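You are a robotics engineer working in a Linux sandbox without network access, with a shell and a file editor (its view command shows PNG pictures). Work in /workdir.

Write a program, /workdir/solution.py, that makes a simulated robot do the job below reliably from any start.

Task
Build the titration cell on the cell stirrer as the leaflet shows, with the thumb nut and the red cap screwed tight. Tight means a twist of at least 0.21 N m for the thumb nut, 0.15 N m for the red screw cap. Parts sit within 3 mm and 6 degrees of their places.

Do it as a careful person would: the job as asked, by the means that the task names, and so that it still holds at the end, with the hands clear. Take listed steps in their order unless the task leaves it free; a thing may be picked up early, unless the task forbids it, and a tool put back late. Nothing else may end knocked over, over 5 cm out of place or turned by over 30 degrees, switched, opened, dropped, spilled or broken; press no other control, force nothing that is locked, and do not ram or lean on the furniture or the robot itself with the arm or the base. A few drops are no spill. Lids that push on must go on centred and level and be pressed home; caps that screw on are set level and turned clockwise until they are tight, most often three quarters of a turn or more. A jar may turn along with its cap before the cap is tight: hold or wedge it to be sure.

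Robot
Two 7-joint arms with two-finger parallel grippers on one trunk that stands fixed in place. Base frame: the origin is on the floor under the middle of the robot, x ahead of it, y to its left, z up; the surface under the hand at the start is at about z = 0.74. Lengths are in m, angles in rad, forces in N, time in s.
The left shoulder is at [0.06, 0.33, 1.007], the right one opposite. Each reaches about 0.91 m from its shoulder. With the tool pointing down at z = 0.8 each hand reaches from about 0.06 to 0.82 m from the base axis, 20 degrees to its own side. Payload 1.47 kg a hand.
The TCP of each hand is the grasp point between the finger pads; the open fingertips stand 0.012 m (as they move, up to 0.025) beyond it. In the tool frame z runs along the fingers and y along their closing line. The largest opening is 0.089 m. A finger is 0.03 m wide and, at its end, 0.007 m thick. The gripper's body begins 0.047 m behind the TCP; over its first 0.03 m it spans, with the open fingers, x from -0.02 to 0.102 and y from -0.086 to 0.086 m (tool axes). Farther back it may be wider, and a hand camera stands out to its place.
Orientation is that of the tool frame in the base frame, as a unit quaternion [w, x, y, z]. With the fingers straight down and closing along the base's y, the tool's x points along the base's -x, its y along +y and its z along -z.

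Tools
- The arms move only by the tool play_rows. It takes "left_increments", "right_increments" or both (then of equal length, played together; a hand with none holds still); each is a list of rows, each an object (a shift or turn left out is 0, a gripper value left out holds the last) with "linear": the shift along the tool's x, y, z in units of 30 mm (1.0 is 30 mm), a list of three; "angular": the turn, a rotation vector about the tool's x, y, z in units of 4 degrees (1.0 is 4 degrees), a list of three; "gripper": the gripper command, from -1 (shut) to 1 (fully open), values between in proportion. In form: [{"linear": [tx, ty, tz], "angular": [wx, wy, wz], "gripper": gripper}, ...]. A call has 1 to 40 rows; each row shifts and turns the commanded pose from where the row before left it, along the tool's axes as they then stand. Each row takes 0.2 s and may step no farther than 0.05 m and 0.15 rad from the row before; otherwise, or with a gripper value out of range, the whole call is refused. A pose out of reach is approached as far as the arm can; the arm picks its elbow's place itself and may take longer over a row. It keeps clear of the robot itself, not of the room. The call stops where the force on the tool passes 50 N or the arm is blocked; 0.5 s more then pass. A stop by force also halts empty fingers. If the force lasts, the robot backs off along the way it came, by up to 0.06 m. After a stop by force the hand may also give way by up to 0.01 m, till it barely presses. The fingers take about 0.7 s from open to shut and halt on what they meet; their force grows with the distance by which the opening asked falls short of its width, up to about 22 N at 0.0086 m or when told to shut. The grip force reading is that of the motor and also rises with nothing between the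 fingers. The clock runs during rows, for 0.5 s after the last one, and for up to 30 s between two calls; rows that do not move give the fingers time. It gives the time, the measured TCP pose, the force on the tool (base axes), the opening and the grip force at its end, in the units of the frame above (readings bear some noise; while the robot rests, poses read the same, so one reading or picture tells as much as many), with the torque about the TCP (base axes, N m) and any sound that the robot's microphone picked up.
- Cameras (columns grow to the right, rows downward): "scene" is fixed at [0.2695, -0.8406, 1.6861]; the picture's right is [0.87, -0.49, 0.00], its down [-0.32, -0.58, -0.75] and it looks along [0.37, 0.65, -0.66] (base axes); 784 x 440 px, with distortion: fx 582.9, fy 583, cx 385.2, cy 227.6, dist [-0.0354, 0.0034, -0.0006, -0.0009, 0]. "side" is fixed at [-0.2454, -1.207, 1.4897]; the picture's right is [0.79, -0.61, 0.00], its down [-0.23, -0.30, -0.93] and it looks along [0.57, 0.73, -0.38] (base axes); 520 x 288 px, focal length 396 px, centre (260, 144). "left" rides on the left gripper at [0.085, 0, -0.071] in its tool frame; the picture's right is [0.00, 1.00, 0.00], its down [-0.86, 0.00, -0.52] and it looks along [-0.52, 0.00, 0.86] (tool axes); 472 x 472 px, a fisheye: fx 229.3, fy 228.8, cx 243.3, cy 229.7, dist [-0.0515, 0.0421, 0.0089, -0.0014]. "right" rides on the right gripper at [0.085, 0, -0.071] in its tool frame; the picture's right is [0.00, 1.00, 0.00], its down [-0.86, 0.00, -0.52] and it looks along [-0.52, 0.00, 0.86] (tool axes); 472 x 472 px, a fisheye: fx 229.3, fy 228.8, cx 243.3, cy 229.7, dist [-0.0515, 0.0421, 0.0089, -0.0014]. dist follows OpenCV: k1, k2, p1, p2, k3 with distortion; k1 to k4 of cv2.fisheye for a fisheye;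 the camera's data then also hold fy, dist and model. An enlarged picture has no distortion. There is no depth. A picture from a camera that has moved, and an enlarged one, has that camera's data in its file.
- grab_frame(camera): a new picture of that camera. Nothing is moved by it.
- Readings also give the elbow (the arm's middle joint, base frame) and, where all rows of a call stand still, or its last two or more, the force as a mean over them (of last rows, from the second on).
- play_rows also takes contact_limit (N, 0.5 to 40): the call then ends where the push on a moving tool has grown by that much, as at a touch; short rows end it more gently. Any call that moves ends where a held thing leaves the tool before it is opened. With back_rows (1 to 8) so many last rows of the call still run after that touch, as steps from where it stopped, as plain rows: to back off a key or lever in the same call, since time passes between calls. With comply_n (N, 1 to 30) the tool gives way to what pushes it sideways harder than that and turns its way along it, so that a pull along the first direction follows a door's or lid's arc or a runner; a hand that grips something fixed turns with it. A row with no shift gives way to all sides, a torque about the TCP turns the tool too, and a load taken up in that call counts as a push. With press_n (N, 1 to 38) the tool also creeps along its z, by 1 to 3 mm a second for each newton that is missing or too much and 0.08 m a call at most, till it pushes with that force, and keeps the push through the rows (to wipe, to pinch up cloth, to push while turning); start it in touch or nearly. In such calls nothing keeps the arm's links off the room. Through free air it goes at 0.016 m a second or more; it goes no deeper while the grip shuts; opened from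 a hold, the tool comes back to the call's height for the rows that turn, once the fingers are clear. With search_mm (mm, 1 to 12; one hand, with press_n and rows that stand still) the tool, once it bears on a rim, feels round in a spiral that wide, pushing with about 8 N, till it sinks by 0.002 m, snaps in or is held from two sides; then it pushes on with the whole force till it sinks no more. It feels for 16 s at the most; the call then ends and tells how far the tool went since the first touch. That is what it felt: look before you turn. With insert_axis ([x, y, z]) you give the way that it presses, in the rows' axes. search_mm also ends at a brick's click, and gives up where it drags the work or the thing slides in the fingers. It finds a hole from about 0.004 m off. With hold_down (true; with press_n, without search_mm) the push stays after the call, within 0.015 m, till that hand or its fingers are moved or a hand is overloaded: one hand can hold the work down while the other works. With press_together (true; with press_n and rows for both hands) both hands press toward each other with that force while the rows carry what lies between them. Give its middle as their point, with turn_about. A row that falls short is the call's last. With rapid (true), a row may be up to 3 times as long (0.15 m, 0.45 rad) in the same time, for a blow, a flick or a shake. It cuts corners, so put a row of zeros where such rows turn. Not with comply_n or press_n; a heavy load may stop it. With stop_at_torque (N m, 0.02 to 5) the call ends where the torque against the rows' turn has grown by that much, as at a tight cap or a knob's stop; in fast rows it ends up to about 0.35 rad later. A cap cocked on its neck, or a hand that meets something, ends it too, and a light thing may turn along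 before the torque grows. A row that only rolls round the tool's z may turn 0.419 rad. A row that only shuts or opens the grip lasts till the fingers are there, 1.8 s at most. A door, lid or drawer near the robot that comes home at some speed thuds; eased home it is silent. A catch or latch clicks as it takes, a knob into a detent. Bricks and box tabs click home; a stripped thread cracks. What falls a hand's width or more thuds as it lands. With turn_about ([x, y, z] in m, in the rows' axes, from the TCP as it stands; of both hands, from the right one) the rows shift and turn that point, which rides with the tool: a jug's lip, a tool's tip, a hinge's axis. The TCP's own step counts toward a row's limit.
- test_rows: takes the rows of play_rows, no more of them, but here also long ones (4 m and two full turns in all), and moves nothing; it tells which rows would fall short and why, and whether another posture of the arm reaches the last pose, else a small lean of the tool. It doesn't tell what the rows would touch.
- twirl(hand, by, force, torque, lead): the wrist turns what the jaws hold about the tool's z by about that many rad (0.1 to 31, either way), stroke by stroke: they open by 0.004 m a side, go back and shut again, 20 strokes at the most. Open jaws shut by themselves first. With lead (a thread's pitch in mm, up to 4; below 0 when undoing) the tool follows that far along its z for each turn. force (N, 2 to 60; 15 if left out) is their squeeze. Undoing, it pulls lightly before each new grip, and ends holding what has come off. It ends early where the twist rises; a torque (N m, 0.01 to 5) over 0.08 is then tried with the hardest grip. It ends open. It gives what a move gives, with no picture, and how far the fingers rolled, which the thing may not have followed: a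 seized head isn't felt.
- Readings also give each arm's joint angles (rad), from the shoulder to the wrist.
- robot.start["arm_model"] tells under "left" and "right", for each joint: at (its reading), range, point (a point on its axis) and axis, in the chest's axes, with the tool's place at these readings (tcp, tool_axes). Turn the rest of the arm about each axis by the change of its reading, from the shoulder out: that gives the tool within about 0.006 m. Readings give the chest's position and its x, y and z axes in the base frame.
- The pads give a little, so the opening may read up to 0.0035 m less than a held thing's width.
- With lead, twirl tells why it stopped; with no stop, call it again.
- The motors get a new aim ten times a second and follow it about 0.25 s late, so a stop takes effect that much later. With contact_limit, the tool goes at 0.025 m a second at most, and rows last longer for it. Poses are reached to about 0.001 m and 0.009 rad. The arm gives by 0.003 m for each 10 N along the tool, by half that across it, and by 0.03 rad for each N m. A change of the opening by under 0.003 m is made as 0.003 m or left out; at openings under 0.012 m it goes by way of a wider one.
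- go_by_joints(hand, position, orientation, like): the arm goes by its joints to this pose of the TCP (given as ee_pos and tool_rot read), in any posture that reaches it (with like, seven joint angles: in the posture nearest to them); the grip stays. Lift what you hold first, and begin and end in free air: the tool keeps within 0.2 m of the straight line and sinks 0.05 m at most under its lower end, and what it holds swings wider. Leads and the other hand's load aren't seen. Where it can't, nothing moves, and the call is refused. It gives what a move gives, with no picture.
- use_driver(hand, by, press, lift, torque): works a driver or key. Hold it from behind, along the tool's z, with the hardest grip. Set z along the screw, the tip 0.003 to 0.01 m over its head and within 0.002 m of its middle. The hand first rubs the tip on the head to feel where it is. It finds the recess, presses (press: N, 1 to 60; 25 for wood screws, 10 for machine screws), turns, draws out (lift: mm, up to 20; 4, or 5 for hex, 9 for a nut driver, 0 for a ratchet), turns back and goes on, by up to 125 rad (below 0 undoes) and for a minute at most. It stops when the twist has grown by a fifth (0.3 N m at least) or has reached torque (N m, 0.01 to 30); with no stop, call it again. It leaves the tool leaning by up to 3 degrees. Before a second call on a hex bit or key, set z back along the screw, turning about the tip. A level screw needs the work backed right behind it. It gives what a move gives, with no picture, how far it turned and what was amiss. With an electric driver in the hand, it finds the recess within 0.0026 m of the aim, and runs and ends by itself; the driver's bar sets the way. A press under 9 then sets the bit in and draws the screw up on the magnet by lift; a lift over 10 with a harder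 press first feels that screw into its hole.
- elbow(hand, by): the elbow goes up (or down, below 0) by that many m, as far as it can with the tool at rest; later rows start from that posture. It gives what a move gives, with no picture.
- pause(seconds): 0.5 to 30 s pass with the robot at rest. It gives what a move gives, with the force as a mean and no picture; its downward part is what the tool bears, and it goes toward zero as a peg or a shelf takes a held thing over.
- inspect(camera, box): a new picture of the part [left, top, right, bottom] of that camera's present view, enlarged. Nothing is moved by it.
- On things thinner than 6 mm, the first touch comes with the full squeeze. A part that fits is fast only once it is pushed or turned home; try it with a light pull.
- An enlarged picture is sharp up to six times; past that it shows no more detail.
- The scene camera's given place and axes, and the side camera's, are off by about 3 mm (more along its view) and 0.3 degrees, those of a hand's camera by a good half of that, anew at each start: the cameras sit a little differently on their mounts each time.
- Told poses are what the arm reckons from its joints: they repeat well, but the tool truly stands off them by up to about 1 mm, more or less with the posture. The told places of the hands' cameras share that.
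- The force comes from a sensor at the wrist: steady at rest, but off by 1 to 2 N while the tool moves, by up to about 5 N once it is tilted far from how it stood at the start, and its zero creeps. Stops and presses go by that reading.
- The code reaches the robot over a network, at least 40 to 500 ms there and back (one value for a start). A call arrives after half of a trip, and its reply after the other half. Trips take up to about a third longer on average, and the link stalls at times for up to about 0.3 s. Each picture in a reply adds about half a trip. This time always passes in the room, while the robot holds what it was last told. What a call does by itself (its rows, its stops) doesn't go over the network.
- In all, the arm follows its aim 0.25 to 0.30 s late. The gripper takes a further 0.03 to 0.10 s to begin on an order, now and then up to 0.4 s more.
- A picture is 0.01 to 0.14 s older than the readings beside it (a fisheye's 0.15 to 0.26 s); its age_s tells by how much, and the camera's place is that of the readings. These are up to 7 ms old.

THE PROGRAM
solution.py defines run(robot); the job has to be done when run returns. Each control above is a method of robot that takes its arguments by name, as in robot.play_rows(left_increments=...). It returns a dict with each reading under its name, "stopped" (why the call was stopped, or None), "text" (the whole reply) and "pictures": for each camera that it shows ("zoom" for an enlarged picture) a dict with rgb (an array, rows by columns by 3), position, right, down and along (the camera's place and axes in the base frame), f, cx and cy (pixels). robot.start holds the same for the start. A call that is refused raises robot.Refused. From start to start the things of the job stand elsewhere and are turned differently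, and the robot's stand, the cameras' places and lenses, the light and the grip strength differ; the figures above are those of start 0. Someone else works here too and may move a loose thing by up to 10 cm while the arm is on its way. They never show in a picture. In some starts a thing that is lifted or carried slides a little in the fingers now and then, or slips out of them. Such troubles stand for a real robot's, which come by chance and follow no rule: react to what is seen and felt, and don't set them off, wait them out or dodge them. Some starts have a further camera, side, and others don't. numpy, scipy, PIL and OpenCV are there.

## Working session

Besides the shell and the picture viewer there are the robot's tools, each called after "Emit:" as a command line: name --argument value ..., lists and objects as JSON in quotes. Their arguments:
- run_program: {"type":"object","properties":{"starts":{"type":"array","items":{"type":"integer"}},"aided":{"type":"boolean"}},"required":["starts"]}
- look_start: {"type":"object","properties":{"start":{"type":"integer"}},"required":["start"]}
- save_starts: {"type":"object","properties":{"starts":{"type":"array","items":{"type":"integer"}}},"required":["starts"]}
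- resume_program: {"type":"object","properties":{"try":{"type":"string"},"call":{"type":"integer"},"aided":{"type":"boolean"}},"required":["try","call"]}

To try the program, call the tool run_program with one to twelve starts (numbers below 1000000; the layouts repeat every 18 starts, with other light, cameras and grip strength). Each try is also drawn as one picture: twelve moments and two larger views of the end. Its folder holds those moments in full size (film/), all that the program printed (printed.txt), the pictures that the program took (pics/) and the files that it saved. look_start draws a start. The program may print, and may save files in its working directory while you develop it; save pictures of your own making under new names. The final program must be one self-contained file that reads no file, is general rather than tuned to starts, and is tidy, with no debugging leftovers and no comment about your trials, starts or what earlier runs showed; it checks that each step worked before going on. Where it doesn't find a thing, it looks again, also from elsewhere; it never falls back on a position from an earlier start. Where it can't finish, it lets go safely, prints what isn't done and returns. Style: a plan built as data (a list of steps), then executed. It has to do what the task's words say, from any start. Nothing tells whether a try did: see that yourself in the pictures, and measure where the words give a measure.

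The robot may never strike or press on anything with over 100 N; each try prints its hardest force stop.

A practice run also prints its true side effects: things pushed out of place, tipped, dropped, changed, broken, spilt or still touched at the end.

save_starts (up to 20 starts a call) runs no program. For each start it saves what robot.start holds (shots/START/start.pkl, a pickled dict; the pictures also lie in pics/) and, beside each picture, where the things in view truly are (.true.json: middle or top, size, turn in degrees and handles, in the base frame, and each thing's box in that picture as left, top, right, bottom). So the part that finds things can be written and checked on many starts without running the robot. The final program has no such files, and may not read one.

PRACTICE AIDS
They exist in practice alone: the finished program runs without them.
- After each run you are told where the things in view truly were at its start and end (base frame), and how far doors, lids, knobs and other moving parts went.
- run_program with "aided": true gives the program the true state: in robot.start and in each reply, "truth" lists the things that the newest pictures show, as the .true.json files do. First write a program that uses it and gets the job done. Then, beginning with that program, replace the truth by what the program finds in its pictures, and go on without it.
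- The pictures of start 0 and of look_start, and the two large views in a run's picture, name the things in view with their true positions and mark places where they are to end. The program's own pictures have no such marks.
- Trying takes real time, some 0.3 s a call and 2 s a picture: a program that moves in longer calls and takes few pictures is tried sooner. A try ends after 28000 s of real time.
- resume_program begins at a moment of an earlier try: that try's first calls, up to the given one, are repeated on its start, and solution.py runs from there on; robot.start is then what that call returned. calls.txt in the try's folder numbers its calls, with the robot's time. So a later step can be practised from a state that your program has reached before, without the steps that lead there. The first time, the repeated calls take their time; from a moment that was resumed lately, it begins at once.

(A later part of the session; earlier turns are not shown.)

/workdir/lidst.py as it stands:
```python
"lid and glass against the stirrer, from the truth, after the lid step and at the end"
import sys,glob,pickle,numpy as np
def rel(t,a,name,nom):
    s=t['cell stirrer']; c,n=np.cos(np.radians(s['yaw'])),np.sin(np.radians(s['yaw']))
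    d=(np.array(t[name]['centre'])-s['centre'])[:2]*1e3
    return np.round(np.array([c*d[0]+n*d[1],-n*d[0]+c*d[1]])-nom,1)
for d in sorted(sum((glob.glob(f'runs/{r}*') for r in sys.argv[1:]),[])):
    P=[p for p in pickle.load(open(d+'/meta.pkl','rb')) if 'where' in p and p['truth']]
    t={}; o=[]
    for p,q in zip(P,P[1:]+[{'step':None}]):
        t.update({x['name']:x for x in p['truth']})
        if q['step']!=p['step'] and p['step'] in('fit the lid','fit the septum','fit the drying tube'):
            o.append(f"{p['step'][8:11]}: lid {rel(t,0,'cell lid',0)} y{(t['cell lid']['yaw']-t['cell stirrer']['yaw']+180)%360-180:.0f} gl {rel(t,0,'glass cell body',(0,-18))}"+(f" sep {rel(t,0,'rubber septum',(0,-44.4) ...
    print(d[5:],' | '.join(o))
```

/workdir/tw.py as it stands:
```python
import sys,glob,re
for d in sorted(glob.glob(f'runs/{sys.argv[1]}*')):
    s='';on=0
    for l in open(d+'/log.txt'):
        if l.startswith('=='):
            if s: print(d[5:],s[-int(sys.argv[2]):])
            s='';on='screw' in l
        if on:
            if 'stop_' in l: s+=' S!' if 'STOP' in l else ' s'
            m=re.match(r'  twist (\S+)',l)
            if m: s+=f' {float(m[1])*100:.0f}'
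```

Emit:
run_program --starts '[72,75,78,79,80,81,82,83,84,85,87,88]' --aided true

```text
start 72: the program ran to its end; ended at 1038 s after 631 calls; force stops 0; side effects: none; picture: runs/044_start72/film.png
truly, at the start (base frame, m): cell stirrer middle [0.643, 0.005, 0.831], turned -179.0 degrees; glass cell body middle [0.781, 0.189, 0.79], turned 23.0 degrees; stirring disc middle [0.586, -0.212, 0.745], turned -86.0 degrees; cell lid middle [0.62, 0.265, 0.76], turned 141.0 degrees; rubber septum middle [0.726, -0.309, 0.774], turned -73.0 degrees; wide joint sleeve middle [0.69, -0.195, 0.772], turned -73.0 degrees; narrow joint sleeve middle [0.702, -0.233, 0.772], turned -73.0 degrees; narrow joint sleeve middle [0.714, -0.271, 0.772], turned -73.0 degrees; generator electrode middle [0.742, -0.029, 0.785], turned -32.0 degrees; orange drying tube middle [0.751, -0.217, 0.793], turned -73.0 degrees; black indicator electrode middle [0.763, -0.256, 0.796], turned -73.0 degrees; gas inlet tube middle [0.775, -0.294, 0.794], turned -73.0 degrees; thumb nut middle [0.538, 0.07, 0.748], turned 145.0 degrees; red screw cap middle [0.546, -0.006, 0.751], turned -146.0 degrees; brass spacer middle [0.54, -0.605, 0.748], turned 90.0 degrees; brass spacer middle [0.54, -0.655, 0.748], turned 90.0 degrees
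truly, at the end (base frame, m): cell stirrer middle [0.643, 0.005, 0.831], turned -179.0 degrees; glass cell body middle [0.643, 0.023, 0.832], turned -17.0 degrees; stirring disc middle [0.643, 0.021, 0.791], turned -82.0 degrees; cell lid middle [0.644, 0.005, 0.896], turned -179.0 degrees; wide joint sleeve middle [0.644, 0.003, 0.893], turned 37.0 degrees; narrow joint sleeve middle [0.67, 0.025, 0.893], turned -95.0 degrees; narrow joint sleeve middle [0.618, 0.025, 0.893], turned -71.0 degrees; generator electrode middle [0.644, 0.003, 0.884], turned -13.0 degrees; orange drying tube middle [0.644, 0.003, 0.948], turned -45.0 degrees; black indicator electrode middle [0.67, 0.025, 0.891], turned -147.0 degrees; gas inlet tube middle [0.619, 0.026, 0.889], turned -20.0 degrees; thumb nut middle [0.644, -0.045, 0.918], turned 121.0 degrees; red screw cap middle [0.644, 0.049, 0.916], turned 111.0 degrees
T 178 the lid slipped out of the fingers

start 75: the program ran to its end; ended at 1148 s after 657 calls; force stops 0; side effects: none; picture: runs/044_start75/film.png
truly, at the start (base frame, m): cell stirrer middle [0.712, -0.02, 0.831], turned -91.0 degrees; glass cell body middle [0.624, 0.164, 0.79], turned -164.0 degrees; stirring disc middle [0.528, -0.098, 0.745], turned 179.0 degrees; cell lid middle [0.557, 0.308, 0.76], turned 8.0 degrees; rubber septum middle [0.7, -0.291, 0.774], turned -72.0 degrees; wide joint sleeve middle [0.664, -0.176, 0.772], turned -72.0 degrees; narrow joint sleeve middle [0.676, -0.215, 0.772], turned -72.0 degrees; narrow joint sleeve middle [0.688, -0.253, 0.772], turned -72.0 degrees; generator electrode middle [0.516, -0.038, 0.785], turned 20.0 degrees; orange drying tube middle [0.726, -0.199, 0.793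], turned -72.0 degrees; black indicator electrode middle [0.738, -0.237, 0.796], turned -72.0 degrees; gas inlet tube middle [0.75, -0.275, 0.794], turned -72.0 degrees; thumb nut middle [0.77, 0.193, 0.748], turned -149.0 degrees; red screw cap middle [0.588, 0.069, 0.751], turned 31.0 degrees; brass spacer middle [0.59, -0.605, 0.748], turned 90.0 degrees; brass spacer middle [0.59, -0.555, 0.748], turned 90.0 degrees
truly, at the end (base frame, m): cell stirrer middle [0.712, -0.02, 0.831], turned -91.0 degrees; glass cell body middle [0.695, -0.02, 0.832], turned -175.0 degrees; stirring disc middle [0.697, -0.019, 0.791], turned -151.0 degrees; cell lid middle [0.712, -0.02, 0.896], turned -91.0 degrees; rubber septum middle [0.668, -0.019, 0.917], turned -51.0 degrees; wide joint sleeve middle [0.715, -0.021, 0.893], turned -96.0 degrees; narrow joint sleeve middle [0.693, 0.006, 0.893], turned -46.0 degrees; narrow joint sleeve middle [0.692, -0.045, 0.893], turned -114.0 degrees; generator electrode middle [0.715, -0.021, 0.884], turned -42.0 degrees; orange drying tube middle [0.715, -0.021, 0.948], turned -55.0 degrees; black indicator electrode middle [0.693, 0.006, 0.891], turned 45.0 degrees; gas inlet tube middle [0.692, -0.045, 0.889], turned -36.0 degrees; thumb nut middle [0.762, -0.021, 0.918], turned -161.0 degrees; red screw cap middle [0.668, -0.019, 0.916], turned -174.0 degrees

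start 78: the program ran to its end; ended at 958 s after 582 calls; force stops 0; side effects: none; picture: runs/044_start78/film.png
truly, at the start (base frame, m): cell stirrer middle [0.668, -0.079, 0.831], turned -100.0 degrees; glass cell body middle [0.689, 0.082, 0.79], turned -12.0 degrees; stirring disc middle [0.539, 0.111, 0.745], turned 141.0 degrees; cell lid middle [0.574, 0.307, 0.76], turned 45.0 degrees; rubber septum middle [0.615, -0.315, 0.774], turned -98.0 degrees; wide joint sleeve middle [0.631, -0.196, 0.772], turned -98.0 degrees; narrow joint sleeve middle [0.626, -0.236, 0.772], turned -98.0 degrees; narrow joint sleeve middle [0.621, -0.276, 0.772], turned -98.0 degrees; generator electrode middle [0.47, -0.275, 0.785], turned 90.0 degrees; orange drying tube middle [0.678, -0.243, 0.793], turned -98.0 degrees; black indicator electrode middle [0.672, -0.282, 0.796], turned -98.0 degrees; gas inlet tube middle [0.667, -0.322, 0.794], turned -98.0 degrees; thumb nut middle [0.507, 0.196, 0.748], turned 178.0 degrees; red screw cap middle [0.486, -0.207, 0.751], turned -174.0 degrees; electrode holder middle [0.649, -0.259, 0.757], turned -98.0 degrees; turntable knob middle [0.55, -0.545, 0.748], turned 90.0 degrees
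truly, at the end (base frame, m): cell stirrer middle [0.668, -0.079, 0.831], turned -101.0 degrees; glass cell body middle [0.649, -0.076, 0.832], turned -23.0 degrees; stirring disc middle [0.648, -0.076, 0.791], turned 134.0 degrees; cell lid middle [0.668, -0.08, 0.896], turned -101.0 degrees; rubber septum middle [0.624, -0.072, 0.917], turned -80.0 degrees; wide joint sleeve middle [0.67, -0.081, 0.893], turned -115.0 degrees; narrow joint sleeve middle [0.653, -0.051, 0.893], turned 12.0 degrees; narrow joint sleeve middle [0.643, -0.101, 0.893], turned 84.0 degrees; generator electrode middle [0.67, -0.08, 0.884], turned 82.0 degrees; orange drying tube middle [0.67, -0.08, 0.948], turned -85.0 degrees; black indicator electrode middle [0.653, -0.051, 0.891], turned -138.0 degrees; gas inlet tube middle [0.643, -0.101, 0.889], turned -159.0 degrees; thumb nut middle [0.717, -0.089, 0.918], turned 129.0 degrees; red screw cap middle [0.624, -0.072, 0.916], turned -25.0 degrees

start 79: the program ran to its end; ended at 869 s after 550 calls; force stops 0; side effects: none; picture: runs/044_start79/film.png
truly, at the start (base frame, m): cell stirrer middle [0.609, -0.068, 0.831], turned -92.0 degrees; glass cell body middle [0.418, 0.094, 0.79], turned -56.0 degrees; stirring disc middle [0.639, 0.152, 0.745], turned -39.0 degrees; cell lid middle [0.75, 0.244, 0.76], turned -75.0 degrees; rubber septum middle [0.668, -0.28, 0.774], turned -114.0 degrees; wide joint sleeve middle [0.716, -0.17, 0.772], turned -114.0 degrees; narrow joint sleeve middle [0.7, -0.206, 0.772], turned -114.0 degrees; narrow joint sleeve middle [0.684, -0.243, 0.772], turned -114.0 degrees; generator electrode middle [0.588, -0.235, 0.785], turned -61.0 degrees; orange drying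 tube middle [0.748, -0.228, 0.793], turned -114.0 degrees; black indicator electrode middle [0.731, -0.264, 0.796], turned -114.0 degrees; gas inlet tube middle [0.715, -0.301, 0.794], turned -114.0 degrees; thumb nut middle [0.693, 0.059, 0.748], turned 168.0 degrees; red screw cap middle [0.476, -0.07, 0.751], turned 26.0 degrees; brass spacer middle [0.54, -0.605, 0.748], turned 90.0 degrees; brass spacer middle [0.54, -0.655, 0.748], turned 90.0 degrees
truly, at the end (base frame, m): cell stirrer middle [0.609, -0.068, 0.831], turned -92.0 degrees; glass cell body middle [0.591, -0.068, 0.832], turned -98.0 degrees; stirring disc middle [0.591, -0.068, 0.791], turned -32.0 degrees; cell lid middle [0.609, -0.068, 0.896], turned -92.0 degrees; rubber septum middle [0.565, -0.066, 0.917], turned -84.0 degrees; wide joint sleeve middle [0.612, -0.068, 0.893], turned -127.0 degrees; narrow joint sleeve middle [0.59, -0.041, 0.893], turned -112.0 degrees; narrow joint sleeve middle [0.589, -0.092, 0.893], turned 84.0 degrees; generator electrode middle [0.613, -0.068, 0.884], turned -73.0 degrees; orange drying tube middle [0.613, -0.067, 0.948], turned -96.0 degrees; black indicator electrode middle [0.59, -0.04, 0.891], turned -126.0 degrees; gas inlet tube middle [0.589, -0.092, 0.889], turned -166.0 degrees; thumb nut middle [0.659, -0.07, 0.918], turned 134.0 degrees; red screw cap middle [0.565, -0.066, 0.916], turned -178.0 degrees

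start 80: the program ran to its end; ended at 958 s after 559 calls; force stops 0; side effects: none; picture: runs/044_start80/film.png
truly, at the start (base frame, m): cell stirrer middle [0.658, 0.047, 0.831], turned -24.0 degrees; glass cell body middle [0.463, 0.027, 0.79], turned 14.0 degrees; stirring disc middle [0.605, 0.195, 0.745], turned 153.0 degrees; cell lid middle [0.684, 0.342, 0.76], turned 65.0 degrees; rubber septum middle [0.616, -0.286, 0.774], turned -100.0 degrees; wide joint sleeve middle [0.637, -0.168, 0.772], turned -100.0 degrees; narrow joint sleeve middle [0.63, -0.207, 0.772], turned -100.0 degrees; narrow joint sleeve middle [0.623, -0.246, 0.772], turned -100.0 degrees; generator electrode middle [0.499, -0.214, 0.785], turned 90.0 degrees; orange drying tube middle [0.681, -0.216, 0.793], turned -100.0 degrees; black indicator electrode middle [0.674, -0.256, 0.796], turned -100.0 degrees; gas inlet tube middle [0.667, -0.295, 0.794], turned -100.0 degrees; thumb nut middle [0.495, 0.181, 0.748], turned -37.0 degrees; red screw cap middle [0.558, -0.335, 0.751], turned 45.0 degrees; brass spacer middle [0.49, -0.655, 0.748], turned 90.0 degrees; brass spacer middle [0.49, -0.605, 0.748], turned 90.0 degrees
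truly, at the end (base frame, m): cell stirrer middle [0.657, 0.047, 0.831], turned -24.0 degrees; glass cell body middle [0.65, 0.031, 0.832], turned -20.0 degrees; stirring disc middle [0.65, 0.031, 0.791], turned 148.0 degrees; cell lid middle [0.658, 0.046, 0.896], turned -24.0 degrees; rubber septum middle [0.64, 0.006, 0.917], turned -75.0 degrees; wide joint sleeve middle [0.659, 0.049, 0.893], turned -55.0 degrees; narrow joint sleeve middle [0.627, 0.039, 0.893], turned 14.0 degrees; narrow joint sleeve middle [0.674, 0.017, 0.893], turned -90.0 degrees; generator electrode middle [0.66, 0.05, 0.884], turned 96.0 degrees; orange drying tube middle [0.66, 0.049, 0.948], turned -74.0 degrees; black indicator electrode middle [0.627, 0.039, 0.891], turned -94.0 degrees; gas inlet tube middle [0.674, 0.017, 0.889], turned -75.0 degrees; thumb nut middle [0.678, 0.093, 0.918], turned -59.0 degrees; red screw cap middle [0.64, 0.006, 0.916], turned -120.0 degrees

start 81: the program ran to its end; ended at 991 s after 612 calls; force stops 0; side effects: none; picture: runs/044_start81/film.png
truly, at the start (base frame, m): cell stirrer middle [0.583, 0.09, 0.831], turned 161.0 degrees; glass cell body middle [0.378, 0.037, 0.79], turned 12.0 degrees; stirring disc middle [0.667, -0.077, 0.745], turned -43.0 degrees; cell lid middle [0.765, 0.276, 0.76], turned 66.0 degrees; rubber septum middle [0.517, -0.286, 0.774], turned -99.0 degrees; wide joint sleeve middle [0.536, -0.168, 0.772], turned -99.0 degrees; narrow joint sleeve middle [0.529, -0.207, 0.772], turned -99.0 degrees; narrow joint sleeve middle [0.523, -0.247, 0.772], turned -99.0 degrees; generator electrode middle [0.563, -0.356, 0.785], turned -42.0 degrees; orange drying tube middle [0.581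, -0.216, 0.793], turned -99.0 degrees; black indicator electrode middle [0.574, -0.255, 0.796], turned -99.0 degrees; gas inlet tube middle [0.568, -0.295, 0.794], turned -99.0 degrees; thumb nut middle [0.543, 0.252, 0.748], turned -164.0 degrees; red screw cap middle [0.654, -0.315, 0.751], turned -18.0 degrees; electrode holder middle [0.552, -0.231, 0.757], turned -99.0 degrees
truly, at the end (base frame, m): cell stirrer middle [0.583, 0.09, 0.831], turned 161.0 degrees; glass cell body middle [0.588, 0.107, 0.832], turned 82.0 degrees; stirring disc middle [0.588, 0.109, 0.791], turned -26.0 degrees; cell lid middle [0.584, 0.09, 0.896], turned 161.0 degrees; rubber septum middle [0.598, 0.132, 0.917], turned -38.0 degrees; wide joint sleeve middle [0.583, 0.087, 0.893], turned -159.0 degrees; narrow joint sleeve middle [0.615, 0.1, 0.893], turned -100.0 degrees; narrow joint sleeve middle [0.567, 0.118, 0.893], turned -92.0 degrees; generator electrode middle [0.584, 0.087, 0.884], turned 29.0 degrees; orange drying tube middle [0.584, 0.087, 0.948], turned -69.0 degrees; black indicator electrode middle [0.615, 0.1, 0.891], turned -89.0 degrees; gas inlet tube middle [0.567, 0.118, 0.889], turned -74.0 degrees; thumb nut middle [0.567, 0.043, 0.918], turned 151.0 degrees; red screw cap middle [0.598, 0.132, 0.916], turned 163.0 degrees

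start 82: the program ran to its end; ended at 957 s after 601 calls; force stops 0; side effects: none; picture: runs/044_start82/film.png
truly, at the start (base frame, m): cell stirrer middle [0.429, 0.28, 0.831], turned 46.0 degrees; glass cell body middle [0.587, 0.06, 0.79], turned 28.0 degrees; stirring disc middle [0.555, -0.069, 0.745], turned 161.0 degrees; cell lid middle [0.77, 0.197, 0.76], turned -121.0 degrees; rubber septum middle [0.648, -0.322, 0.774], turned -83.0 degrees; wide joint sleeve middle [0.633, -0.203, 0.772], turned -83.0 degrees; narrow joint sleeve middle [0.638, -0.242, 0.772], turned -83.0 degrees; narrow joint sleeve middle [0.643, -0.282, 0.772], turned -83.0 degrees; generator electrode middle [0.499, 0.075, 0.785], turned -150.0 degrees; orange drying tube middle [0.69, -0.236, 0.793], turned -83.0 degrees; black indicator electrode middle [0.695, -0.275, 0.796], turned -83.0 degrees; gas inlet tube middle [0.7, -0.315, 0.794], turned -83.0 degrees; thumb nut middle [0.646, -0.096, 0.748], turned 57.0 degrees; red screw cap middle [0.556, -0.215, 0.751], turned -137.0 degrees; brass spacer middle [0.49, -0.655, 0.748], turned 90.0 degrees; brass spacer middle [0.49, -0.605, 0.748], turned 90.0 degrees
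truly, at the end (base frame, m): cell stirrer middle [0.429, 0.28, 0.831], turned 46.0 degrees; glass cell body middle [0.443, 0.268, 0.832], turned 54.0 degrees; stirring disc middle [0.443, 0.268, 0.791], turned 174.0 degrees; cell lid middle [0.429, 0.28, 0.896], turned 46.0 degrees; rubber septum middle [0.461, 0.25, 0.917], turned -26.0 degrees; wide joint sleeve middle [0.428, 0.282, 0.893], turned -23.0 degrees; narrow joint sleeve middle [0.426, 0.248, 0.893], turned -111.0 degrees; narrow joint sleeve middle [0.461, 0.285, 0.893], turned -23.0 degrees; generator electrode middle [0.427, 0.282, 0.884], turned -162.0 degrees; orange drying tube middle [0.427, 0.282, 0.948], turned -45.0 degrees; black indicator electrode middle [0.426, 0.248, 0.891], turned 24.0 degrees; gas inlet tube middle [0.461, 0.285, 0.889], turned -47.0 degrees; thumb nut middle [0.393, 0.315, 0.918], turned 17.0 degrees; red screw cap middle [0.461, 0.249, 0.916], turned 90.0 degrees

start 83: the program ran to its end; ended at 1252 s after 595 calls; force stops 0; side effects: none; picture: runs/044_start83/film.png
truly, at the start (base frame, m): cell stirrer middle [0.625, -0.033, 0.831], turned -173.0 degrees; glass cell body middle [0.555, 0.12, 0.79], turned 107.0 degrees; stirring disc middle [0.475, 0.022, 0.745], turned -27.0 degrees; cell lid middle [0.552, 0.289, 0.76], turned -127.0 degrees; rubber septum middle [0.562, -0.326, 0.774], turned -93.0 degrees; wide joint sleeve middle [0.569, -0.206, 0.772], turned -93.0 degrees; narrow joint sleeve middle [0.566, -0.246, 0.772], turned -93.0 degrees; narrow joint sleeve middle [0.564, -0.286, 0.772], turned -93.0 degrees; generator electrode middle [0.715, -0.291, 0.785], turned -1.0 degrees; orange drying tube middle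 [0.618, -0.248, 0.793], turned -93.0 degrees; black indicator electrode middle [0.616, -0.288, 0.796], turned -93.0 degrees; gas inlet tube middle [0.614, -0.328, 0.794], turned -93.0 degrees; thumb nut middle [0.698, 0.094, 0.748], turned -9.0 degrees; red screw cap middle [0.428, -0.275, 0.751], turned -110.0 degrees; electrode holder middle [0.591, -0.267, 0.757], turned -93.0 degrees; turntable knob middle [0.5, -0.495, 0.748], turned 90.0 degrees
truly, at the end (base frame, m): cell stirrer middle [0.625, -0.033, 0.831], turned -173.0 degrees; glass cell body middle [0.623, -0.014, 0.832], turned 124.0 degrees; stirring disc middle [0.624, -0.014, 0.791], turned -47.0 degrees; cell lid middle [0.625, -0.033, 0.896], turned -172.0 degrees; rubber septum middle [0.619, 0.011, 0.917], turned -67.0 degrees; wide joint sleeve middle [0.625, -0.036, 0.893], turned -9.0 degrees; narrow joint sleeve middle [0.648, -0.009, 0.893], turned -124.0 degrees; narrow joint sleeve middle [0.597, -0.017, 0.893], turned -174.0 degrees; generator electrode middle [0.625, -0.035, 0.884], turned 97.0 degrees; orange drying tube middle [0.625, -0.035, 0.948], turned -77.0 degrees; black indicator electrode middle [0.648, -0.01, 0.891], turned 153.0 degrees; gas inlet tube middle [0.598, -0.017, 0.889], turned -46.0 degrees; thumb nut middle [0.631, -0.082, 0.918], turned -40.0 degrees; red screw cap middle [0.619, 0.011, 0.916], turned 75.0 degrees
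T 164 the fingers did not close on the lid

start 84: the program ran to its end; ended at 918 s after 571 calls; force stops 0; side effects: none; picture: runs/044_start84/film.png
truly, at the start (base frame, m): cell stirrer middle [0.636, -0.063, 0.831], turned 137.0 degrees; glass cell body middle [0.431, 0.089, 0.79], turned 115.0 degrees; stirring disc middle [0.468, -0.122, 0.745], turned 167.0 degrees; cell lid middle [0.575, 0.166, 0.76], turned -12.0 degrees; rubber septum middle [0.596, -0.359, 0.774], turned -93.0 degrees; wide joint sleeve middle [0.602, -0.239, 0.772], turned -93.0 degrees; narrow joint sleeve middle [0.6, -0.279, 0.772], turned -93.0 degrees; narrow joint sleeve middle [0.598, -0.319, 0.772], turned -93.0 degrees; generator electrode middle [0.619, 0.061, 0.785], turned -113.0 degrees; orange drying tube middle [0.652, -0.282, 0.793], turned -93.0 degrees; black indicator electrode middle [0.65, -0.322, 0.796], turned -93.0 degrees; gas inlet tube middle [0.648, -0.362, 0.794], turned -93.0 degrees; thumb nut middle [0.49, -0.012, 0.748], turned -137.0 degrees; red screw cap middle [0.454, -0.283, 0.751], turned -96.0 degrees; electrode holder middle [0.625, -0.3, 0.757], turned -93.0 degrees; turntable knob middle [0.5, -0.545, 0.748], turned 90.0 degrees
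truly, at the end (base frame, m): cell stirrer middle [0.636, -0.063, 0.831], turned 137.0 degrees; glass cell body middle [0.649, -0.05, 0.832], turned 92.0 degrees; stirring disc middle [0.648, -0.049, 0.791], turned 155.0 degrees; cell lid middle [0.637, -0.063, 0.896], turned 136.0 degrees; rubber septum middle [0.667, -0.031, 0.917], turned -69.0 degrees; wide joint sleeve middle [0.635, -0.064, 0.893], turned -62.0 degrees; narrow joint sleeve middle [0.669, -0.066, 0.893], turned -3.0 degrees; narrow joint sleeve middle [0.633, -0.031, 0.893], turned -95.0 degrees; generator electrode middle [0.635, -0.064, 0.884], turned -40.0 degrees; orange drying tube middle [0.635, -0.063, 0.948], turned -69.0 degrees; black indicator electrode middle [0.67, -0.065, 0.891], turned 81.0 degrees; gas inlet tube middle [0.634, -0.031, 0.889], turned -89.0 degrees; thumb nut middle [0.602, -0.099, 0.918], turned -170.0 degrees; red screw cap middle [0.668, -0.031, 0.916], turned 98.0 degrees

start 85: the program ran to its end; ended at 1203 s after 635 calls; force stops 0; side effects: none; picture: runs/044_start85/film.png
truly, at the start (base frame, m): cell stirrer middle [0.502, -0.011, 0.831], turned -95.0 degrees; glass cell body middle [0.563, 0.33, 0.79], turned 27.0 degrees; stirring disc middle [0.463, 0.118, 0.745], turned -43.0 degrees; cell lid middle [0.782, 0.247, 0.76], turned -87.0 degrees; rubber septum middle [0.55, -0.292, 0.774], turned -100.0 degrees; wide joint sleeve middle [0.571, -0.174, 0.772], turned -100.0 degrees; narrow joint sleeve middle [0.564, -0.213, 0.772], turned -100.0 degrees; narrow joint sleeve middle [0.557, -0.253, 0.772], turned -100.0 degrees; generator electrode middle [0.572, -0.108, 0.785], turned 62.0 degrees; orange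 drying tube middle [0.615, -0.222, 0.793], turned -100.0 degrees; black indicator electrode middle [0.608, -0.261, 0.796], turned -100.0 degrees; gas inlet tube middle [0.602, -0.301, 0.794], turned -100.0 degrees; thumb nut middle [0.632, 0.233, 0.748], turned -134.0 degrees; red screw cap middle [0.585, 0.144, 0.751], turned -107.0 degrees; electrode holder middle [0.586, -0.237, 0.757], turned -100.0 degrees; turntable knob middle [0.55, -0.495, 0.748], turned 90.0 degrees
truly, at the end (base frame, m): cell stirrer middle [0.586, 0.03, 0.831], turned -94.0 degrees; glass cell body middle [0.567, 0.03, 0.832], turned 2.0 degrees; stirring disc middle [0.567, 0.029, 0.791], turned -58.0 degrees; cell lid middle [0.586, 0.029, 0.896], turned -95.0 degrees; rubber septum middle [0.542, 0.033, 0.917], turned -69.0 degrees; wide joint sleeve middle [0.59, 0.029, 0.893], turned -126.0 degrees; narrow joint sleeve middle [0.568, 0.057, 0.893], turned -117.0 degrees; narrow joint sleeve middle [0.565, 0.006, 0.893], turned 90.0 degrees; generator electrode middle [0.59, 0.03, 0.884], turned 98.0 degrees; orange drying tube middle [0.59, 0.03, 0.948], turned -72.0 degrees; black indicator electrode middle [0.569, 0.057, 0.891], turned -147.0 degrees; gas inlet tube middle [0.564, 0.006, 0.889], turned 30.0 degrees; thumb nut middle [0.636, 0.026, 0.918], turned 170.0 degrees; red screw cap middle [0.542, 0.033, 0.916], turned -5.0 degrees

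start 87: the program ran to its end; ended at 914 s after 588 calls; force stops 0; side effects: none; picture: runs/044_start87/film.png
truly, at the start (base frame, m): cell stirrer middle [0.734, 0.158, 0.831], turned -109.0 degrees; glass cell body middle [0.571, 0.126, 0.79], turned 130.0 degrees; stirring disc middle [0.555, 0.015, 0.745], turned -60.0 degrees; cell lid middle [0.747, 0.328, 0.76], turned 147.0 degrees; rubber septum middle [0.659, -0.266, 0.774], turned -72.0 degrees; wide joint sleeve middle [0.622, -0.152, 0.772], turned -72.0 degrees; narrow joint sleeve middle [0.634, -0.19, 0.772], turned -72.0 degrees; narrow joint sleeve middle [0.647, -0.228, 0.772], turned -72.0 degrees; generator electrode middle [0.649, 0.019, 0.785], turned 33.0 degrees; orange drying tube middle [0.684, -0.174, 0.793], turned -72.0 degrees; black indicator electrode middle [0.696, -0.213, 0.796], turned -72.0 degrees; gas inlet tube middle [0.708, -0.251, 0.794], turned -72.0 degrees; thumb nut middle [0.759, 0.039, 0.748], turned 120.0 degrees; red screw cap middle [0.659, -0.046, 0.751], turned -160.0 degrees; electrode holder middle [0.665, -0.201, 0.757], turned -72.0 degrees
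truly, at the end (base frame, m): cell stirrer middle [0.734, 0.157, 0.831], turned -109.0 degrees; glass cell body middle [0.717, 0.163, 0.832], turned 140.0 degrees; stirring disc middle [0.717, 0.164, 0.791], turned -49.0 degrees; cell lid middle [0.734, 0.157, 0.896], turned -110.0 degrees; rubber septum middle [0.692, 0.173, 0.917], turned -83.0 degrees; wide joint sleeve middle [0.737, 0.156, 0.893], turned -55.0 degrees; narrow joint sleeve middle [0.725, 0.189, 0.893], turned 6.0 degrees; narrow joint sleeve middle [0.707, 0.141, 0.893], turned -105.0 degrees; generator electrode middle [0.737, 0.156, 0.884], turned 40.0 degrees; orange drying tube middle [0.737, 0.155, 0.948], turned -45.0 degrees; black indicator electrode middle [0.725, 0.189, 0.891], turned -5.0 degrees; gas inlet tube middle [0.707, 0.141, 0.889], turned -54.0 degrees; thumb nut middle [0.781, 0.141, 0.918], turned 103.0 degrees; red screw cap middle [0.693, 0.173, 0.916], turned 70.0 degrees

start 88: the program ran to its end; ended at 1140 s after 701 calls; force stops 0; side effects: none; picture: runs/044_start88/film.png
truly, at the start (base frame, m): cell stirrer middle [0.472, -0.07, 0.831], turned 12.0 degrees; glass cell body middle [0.68, 0.037, 0.79], turned 56.0 degrees; stirring disc middle [0.504, 0.277, 0.745], turned 154.0 degrees; cell lid middle [0.77, 0.244, 0.76], turned -46.0 degrees; rubber septum middle [0.593, -0.233, 0.774], turned -116.0 degrees; wide joint sleeve middle [0.646, -0.125, 0.772], turned -116.0 degrees; narrow joint sleeve middle [0.628, -0.161, 0.772], turned -116.0 degrees; narrow joint sleeve middle [0.611, -0.197, 0.772], turned -116.0 degrees; generator electrode middle [0.718, -0.06, 0.785], turned 140.0 degrees; orange drying tube middle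 [0.675, -0.184, 0.793], turned -116.0 degrees; black indicator electrode middle [0.657, -0.22, 0.796], turned -116.0 degrees; gas inlet tube middle [0.64, -0.256, 0.794], turned -116.0 degrees; thumb nut middle [0.48, 0.158, 0.748], turned -129.0 degrees; red screw cap middle [0.55, 0.087, 0.751], turned -140.0 degrees; electrode holder middle [0.643, -0.191, 0.757], turned -116.0 degrees; turntable knob middle [0.55, -0.445, 0.748], turned 90.0 degrees
truly, at the end (base frame, m): cell stirrer middle [0.472, -0.07, 0.831], turned 12.0 degrees; glass cell body middle [0.476, -0.089, 0.832], turned 38.0 degrees; stirring disc middle [0.476, -0.089, 0.791], turned -61.0 degrees; cell lid middle [0.473, -0.07, 0.896], turned 13.0 degrees; rubber septum middle [0.483, -0.114, 0.917], turned -94.0 degrees; wide joint sleeve middle [0.473, -0.067, 0.893], turned -33.0 degrees; narrow joint sleeve middle [0.453, -0.095, 0.893], turned 165.0 degrees; narrow joint sleeve middle [0.503, -0.084, 0.893], turned -171.0 degrees; generator electrode middle [0.473, -0.066, 0.884], turned -138.0 degrees; orange drying tube middle [0.474, -0.067, 0.948], turned -93.0 degrees; black indicator electrode middle [0.453, -0.096, 0.891], turned 157.0 degrees; gas inlet tube middle [0.503, -0.084, 0.889], turned -83.0 degrees; thumb nut middle [0.461, -0.022, 0.918], turned -154.0 degrees; red screw cap middle [0.483, -0.113, 0.916], turned 11.0 degrees
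```

```bash
cd /workdir && ls && python ev.py 044 | head -150
```

```text
cal1.py
cal2.py
col.py
dev.py
e1.py
e10.py
e11.py
e2.py
e3.py
e4.py
e5.py
e6.py
e7.py
e8.py
e9.py
ed.py
ev.py
fing.py
fing2.py
fit2.py
fitlid.py
harness.py
lay.py
lg.sh
lidst.py
mk.sh
mkres.py
mo.py
mont.py
ortho.py
p1.py
p2.py
pics
pk.py
prog.py
runs
rv.py
s1.py
s2.py
s3.py
s4.py
s5.py
s6.py
s7.py
s8.py
s9.py
shots
solution.py
src
src_bak_0010
src_bak_0200
start0
summ.py
t.py
t1.py
t10.py
t11.py
t12.py
t2.py
t3.py
t4.py
t5.py
t6.py
t7.py
t8.py
t9.py
tc.py
tp.py
tp_a.txt
tp_b.txt
tq.py
tq2.py
tq3.py
tv.py
tw.py
v
v1.py
x1.py
x10.py
x11.py
x12.py
x2.py
x3.py
x4.py
x5.py
x6.py
x7.py
x8.py
x9.py
# 044_start72 nut/cap calls [101, 52] cam [[-0.0, -0.2, -0.8], [0.9, -1.1, 0.2]] off ['disc [-1.4, -5.5] fit 0.90 err [-0.3, 0.0, 0.0] tilt 0', 'disc [-1.8, -5.5] fit 0.90 err [-0.5, 0.1, 0.0] tilt 0', 'disc [0.5, -1.4] fit 0.93 err [-0.5, 0.1, 0.0] tilt 0']
   !! TROUBLE 178 the lid slipped out of the fingers
   !! LOST lid [654.6, 233.1, 860.7] [{'name': 'cell lid', 'centre': [0.624, 0.257, 0.76], 'size': [0.087, 0.123, 0.041], 'yaw': 142.0, 'tilt': 0, 'foot_top_z': [0.74, 0.781]}]
   219 fit the lid call 18 hold [-0.8, -0.6, 6.1] tilt 1
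   221 hold lid was [-0.9, -0.6, 4.6] tilt 0/1 yaw -0.2 fit 0.28 [-1.1, -0.6, -1.4] tilt 0/1 yaw -0.4 head 1 w 17.9
   > 227 lower short 4.1 True
# 044_start75 nut/cap calls [142, 55] cam [[0.2, -1.1, -0.8], [-1.1, -1.1, 0.3]] off ['disc [2.5, 4.8] fit 0.94 err [0.4, 0.6, -0.0] tilt 0', 'disc [2.5, 4.8] fit 0.94 err [0.4, 0.6, -0.0] tilt 0', 'disc [1.8, 4.3] fit 0.87 err [-0.5, 0.4, -0.0] tilt 0', 'disc [1.8, 2.3] fit 0.88 err [-0.6, 0.6, -0.0] tilt 0', 'disc [0.6, 1.4] fit 0.84 err [-0.5, 0.6, -0.0] tilt 0']
# 044_start78 nut/cap calls [144, 53] cam [[0.8, 0.1, 1.0], [0.6, -0.3, 2.5]] off ['disc [-1.9, 0.0] fit 0.90 err [-1.2, 0.1, -0.0] tilt 0', 'disc [-1.5, 0.2] fit 0.90 err [-1.0, 0.1, -0.0] tilt 0']
   430 t feel fit the right sleev
   574 t feel fit the drying tube
   > 575 lower short 2.9 True
# 044_start79 nut/cap calls [107, 62] cam [[-1.7, 0.4, 2.6], [1.4, -1.2, -3.5]] off ['disc [-0.2, 0.6] fit 0.91 err [0.0, 1.3, 0.0] tilt 0', 'disc [-0.2, 0.8] fit 0.91 err [0.0, 1.4, 0.0] tilt 0']
# 044_start80 nut/cap calls [115, 56] cam [[-0.9, -1.2, 2.1], [1.7, -1.4, 2.1]] off ['disc [-0.6, 0.3] fit 0.91 err [-0.5, 0.2, -0.0] tilt 0', 'disc [-0.6, 0.3] fit 0.91 err [-0.5, 0.2, -0.0] tilt 0']
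# 044_start81 nut/cap calls [105, 53] cam [[0.0, 2.3, 0.6], [0.9, -0.7, -0.9]] off ['disc [-4.9, 3.2] fit 0.93 err [-1.0, -0.3, -0.0] tilt 0', 'disc [-4.7, 3.3] fit 0.92 err [-1.0, -0.3, -0.0] tilt 0', 'disc [-1.9, 1.4] fit 0.83 err [-0.2, -0.3, -0.0] tilt 0', 'disc [-0.3, 1.3] fit 0.84 err [-0.3, -0.5, -0.0] tilt 0']
   355 t feel fit the septum call
# 044_start82 nut/cap calls [101, 52] cam [[0.8, 1.7, 0.8], [-2.2, -1.6, 3.7]] off ['disc [-6.4, -0.6] fit 0.89 err [-0.7, 0.3, -0.0] tilt 0', 'disc [-6.6, -0.4] fit 0.77 err [-1.4, 0.2, -0.0] tilt 0', 'disc [-2.7, -0.4] fit 0.94 err [-0.2, 0.2, -0.0] tilt 0', 'disc [-0.3, 0.3] fit 0.94 err [-0.8, -0.3, -0.0] tilt 0']
   445 t feel fit the right sleev
# 044_start83 nut/cap calls [104, 53] cam [[-1.7, -0.2, 1.9], [1.1, -0.1, 0.7]] off ['disc [-1.5, -1.8] fit 0.89 err [0.3, -0.5, -0.0] tilt 0', 'disc [-1.6, -1.9] fit 0.89 err [0.4, -0.5, -0.0] tilt 0', 'disc [1.0, 0.3] fit 0.93 err [-0.1, -0.2, -0.0] tilt 0']
   !! TROUBLE 164 the fingers did not close on the lid
   > 169 search lid 0.77 moved [58.0, -11.0] cpu 0.2 err [0.9, 0.3, -0.0] tilt 0 yaw -0.0
   340 t feel fit the septum call
# 044_start84 nut/cap calls [117, 61] cam [[0.9, 0.5, -0.4], [-1.7, 1.8, 2.0]] off ['disc [-1.2, -0.2] fit 0.91 err [-0.6, -0.7, 0.0] tilt 0', 'disc [-1.1, 0.1] fit 0.91 err [-0.6, -0.5, 0.0] tilt 0']
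   134 fit the lid call 11 hold [2.6, -2.8, 6.9] tilt 4
   136 hold lid was [4.1, -4.5, 2.3] tilt 0/4 yaw 7.7 fit 0.24 [0.2, -0.6, -0.9] tilt 0/4 yaw 0.5 head 17 w 16.3
   > 142 lower short -3.1 True
   310 t feel fit the septum call
# 044_start85 nut/cap calls [101, 48] cam [[-1.4, 0.8, 4.2], [0.6, -0.2, 1.4]] off ['toppled disc [2.3, -13.0] fit 0.66 err [-0.1, -1.0, 3.0] tilt 72', 'toppled disc [2.5, -12.5] fit 0.85 err [0.0, -1.1, 3.0] tilt 72', 'disc [3.2, -12.9] fit 0.77 err [0.2, -2.3, 3.0] tilt 55', 'toppled disc [0.5, -5.4] fit 0.41 err [0.9, -4.7, -0.0] tilt 0', 'disc [-0.1, -1.1] fit 0.92 err [-0.1, -0.1, -0.0] tilt 0']
   > 82 search stirrer 0.71 moved [83.0, 40.0] cpu 0.5 err [-0.7, -0.1, 0.0] tilt 0 yaw -0.6
   > SEEK stirrer [567.4, 30.2, 740.0] err [-0.7, -0.1, 0.0] tilt 0 yaw -0.6
   85 fit the glass call  hold [-0.1, -0.3, 4.2] tilt 0
   89 t1 feel fit the glass call
   > 90 lower short 3.4 True
   > 145 lower short 1.3 True
   168 centre the disc cal hold [0.6, -0.4, 2.0] tilt 1
   > 180 lower short -6.6 False
   191 centre the disc cal hold [-0.3, 0.1, 2.0] tilt 1
   > 195 lower short 1.6 True
# 044_start87 nut/cap calls [139, 56] cam [[0.1, 0.2, -0.2], [0.6, -1.3, 1.0]] off ['disc [0.3, 0.9] fit 0.91 err [-0.7, 0.6, 0.0] tilt 0', 'disc [-0.0, 0.8] fit 0.91 err [-0.7, 0.7, 0.0] tilt 0']
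# 044_start88 nut/cap calls [119, 57] cam [[2.4, 0.3, -0.9], [-1.0, -0.7, -0.5]] off ['toppled disc [-2.2, 13.4] fit 0.71 err [-1.1, 1.2, 3.0] tilt 90', 'toppled disc [-2.3, 13.6] fit 0.65 err [-1.2, 1.6, 3.0] tilt 90', 'toppled disc [0.8, -1.4] fit 0.73 err [0.9, -1.8, 3.0] tilt 90', 'toppled disc [-3.2, 9.7] fit 0.48 err [0.5, -1.1, 3.0] tilt 90', 'disc [-4.4, 8.2] fit 0.75 err [0.2, -1.1, -0.0] tilt 180', 'disc [1.9, 1.4] fit 0.93 err [0.5, -0.6, -0.0] tilt 180', 'disc [0.7, 2.1] fit 0.81 err [-0.6, -0.6, -0.0] tilt 180', 'disc [-1.3, -0.8] fit 0.81 err [-0.6, -1.0, -0.0] tilt 180']
```

```bash
cd /workdir && python lidst.py 044; python tw.py 044 110 | head -120
```

```text
044_start72 lid: lid [-1.  0.] y0 gl [-0.3  0. ] | sep: lid [-1.  0.] y0 gl [-0.3  0. ] sep [-1.8  0.4] | dry: lid [-1.  0.] y0 gl [-0.3  0. ] sep [-1.8  0.4]
044_start75 lid: lid [-0.  0.] y0 gl [0.3 0. ] | sep: lid [-0.  0.] y0 gl [0.3 1. ] sep [-0.2  0.4] | dry: lid [-0.  0.] y0 gl [0.3 1. ] sep [-0.2  0.4]
044_start78 lid: lid [ 1.2 -0.8] y0 gl [ 0.3 -1.2] | sep: lid [1.  0.2] y0 gl [ 0.7 -1.2] sep [ 1.5 -0.1] | dry: lid [1.  0.2] y0 gl [ 0.7 -1.2] sep [ 1.5 -0.1]
044_start79 lid: lid [-0.  0.] y0 gl [0.6 0. ] | sep: lid [-0.  0.] y0 gl [0.6 0. ] sep [0.5 0.4] | dry: lid [-0.  0.] y0 gl [0.6 0. ] sep [-0.5  0.4]
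044_start80 lid: lid [ 0.4 -0.9] y0 gl [-0.4 -0.8] | sep: lid [ 1.3 -0.5] y0 gl [0.1 0.5] sep [1.1 0. ] | dry: lid [ 1.3 -0.5] y0 gl [0.1 0.5] sep [1.1 0. ]
044_start81 lid: lid [-0.9 -0.3] y0 gl [0.8 0.3] | sep: lid [-0.9 -0.3] y-1 gl [0.8 0.3] sep [-1.5 -0.5] | dry: lid [-0.9 -0.3] y0 gl [0.8 0.3] sep [-0.5 -0.2]
044_start82 lid: lid [0. 0.] y0 gl [ 0.4 -1.1] | sep: lid [-0.7 -0.7] y0 gl [ 0.4 -1.1] sep [-0.1 -0.2] | dry: lid [0. 0.] y0 gl [ 1.1 -0.4] sep [0.6 0.5]
044_start83 lid: lid [-0.  0.] y0 gl [-0.3 -1.1] | sep: lid [-0.  0.] y1 gl [-0.3 -1.1] sep [ 0.6 -0. ] | dry: lid [-0.  0.] y1 gl [-0.3 -1.1] sep [ 0.6 -0. ]
044_start84 lid: lid [-0.7 -0.7] y-1 gl [-0.6 -0.4] | sep: lid [-0.7 -0.7] y0 gl [-0.3 -0.4] sep [-0.1 -0.2] | dry: lid [-0.7 -0.7] y-1 gl [-0.6 -0.4] sep [-0.8 -0.1]
044_start85 lid: lid [-0.1  1. ] y-1 gl [ 0.3 -0. ] | sep: lid [1.  0.1] y0 gl [ 1.3 -1. ] sep [0.1 0.3] | dry: lid [1.  0.1] y-1 gl [ 1.3 -1. ] sep [0.1 0.3]
044_start87 lid: lid [-0.  0.] y-1 gl [ 1.1 -0.6] | sep: lid [-0.  0.] y-1 gl [-0.1 -0. ] sep [-1.5 -0.5] | dry: lid [-0.  0.] y-1 gl [-0.1 -0. ] sep [-1.5 -0.5]
044_start88 lid: lid [ 1.  -0.2] y0 gl [-0.  -1.4] | sep: lid [ 1.  -0.2] y1 gl [ 0.2 -0.4] sep [ 1.6 -0.9] | dry: lid [ 1.  -0.2] y1 gl [-0.  -1.4] sep [ 1.6 -0.9]
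044_start72  s 1 s 1 s 1 s -0 s 1 s 1 s 1 s 1 s 1 s 1 s 1 s 0 s 1 s 0 s 1 s 1 S! 1 13 14 20 18 31
044_start72  s -0 s 2 s 1 s 2 s 1 s 2 s 2 S! 1 41
044_start75 s 11 s 9 s 10 s 12 s 8 s 9 s 10 s 11 s 11 s 10 s 8 s 10 s 6 s 8 s 7 s 9 s 9 s 6 s 6 s 8 s 9 S! 6 20 18 6 24 40
044_start75  s 0 s -1 s -0 s -1 s -2 s -0 s -2 S! 0 8 16 22 30
044_start78 1 s -2 s 0 s 1 s -5 s 1 s -3 s -3 S! -3 20 3 13 12 10 2 -1 S! -4 18 12 15 14 10 0 -4 S! -3 13 8 9 7 0 21 22 31
044_start78  s -0 s 1 s -0 s -0 s -0 s 0 s -0 S! -0 5 28
044_start79  s -0 s 1 s -0 s 1 s 1 s 1 s -0 s 1 s 2 s 0 s 1 s 1 s 0 s 2 s 1 s 0 S! 1 12 9 2 11 20 16 22 26 26 42
044_start79  s -1 s 0 s -1 s -0 s -1 s -1 s -1 S! -0 12 18 15 13 13 13 12 14 27
044_start80  s -0 s 1 s 1 s -0 s 1 s 0 s 1 s 1 s 0 s 0 s -0 s 0 s -0 s 1 s 1 s 1 S! 0 15 17 22 23 16 14 15 11 3 1 S! 1 33
044_start80  s -0 s 0 s -0 s 1 s 1 s 1 s 1 S! 1 13 16 19 26
044_start81  s -2 s -2 s -1 s -1 s -1 s -2 s -1 s -1 s -1 s -1 s -1 s -1 s -1 s 0 s -1 s -1 S! -1 6 11 11 14 18 22 27 35
044_start81  s 0 s -0 s -0 s -1 s -0 s 1 s -0 S! 0 23
044_start82  s -1 s 0 s -0 s -0 s -0 s 0 s 0 s -0 s -1 s -1 s -0 s -0 s 0 s 0 s -1 s 0 S! 0 13 16 19 18 31
044_start82  s 0 s 0 s 0 s 0 s -0 s -0 s -0 S! 0 45
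044_start83  s -2 s 0 s -1 s -1 s -1 s 0 s 0 s -1 s -1 s 0 s -1 s 1 s 0 s 0 s -1 s -0 S! -0 16 16 8 17 9 12 31
044_start83  s -1 s 0 s -0 s -1 s -1 s -0 s -1 S! -1 40
044_start84  s 1 s 1 s 1 s 1 s 1 s 1 s 1 s 1 s 1 s 1 s 1 s 2 s 1 s 1 s 1 s 2 S! 2 15 13 15 18 21 17 14 11 9 3 2 S! 2 27 34
044_start84  s 2 s 3 s 1 s 3 s 3 s 1 s 4 S! 1 22 21 17 13 11 8 11 17 26
044_start85  s 1 s -0 s -1 s -0 s 1 s 0 s -0 s 1 s 0 s 0 s -2 s -1 s -2 s -1 s -1 s -1 S! -1 13 16 16 25 32
044_start85  s -1 s 0 s 0 s -0 s 1 s -1 S! -1 20 30
044_start87 3 s 0 s -1 s 1 s 1 s -1 s 1 s -4 s -1 s -1 s -2 s -2 s -2 s -2 s 1 s -1 s -1 s -3 s 2 s -3 s -2 S! -1 19 22 31
044_start87  s -1 s -2 s -1 s -1 s -0 s -1 s 0 S! 0 13 13 21 19 29
044_start88 0 s -0 s -0 s -1 s 1 s 0 s -1 s 0 s -3 s -0 s 0 s 0 s -0 S! 0 13 15 19 22 24 23 24 16 17 12 9 4 -1 S! -0 21 32
044_start88  s 1 s -0 s 1 s 0 s 0 s 1 s 1 S! 1 6 4 23 35
```

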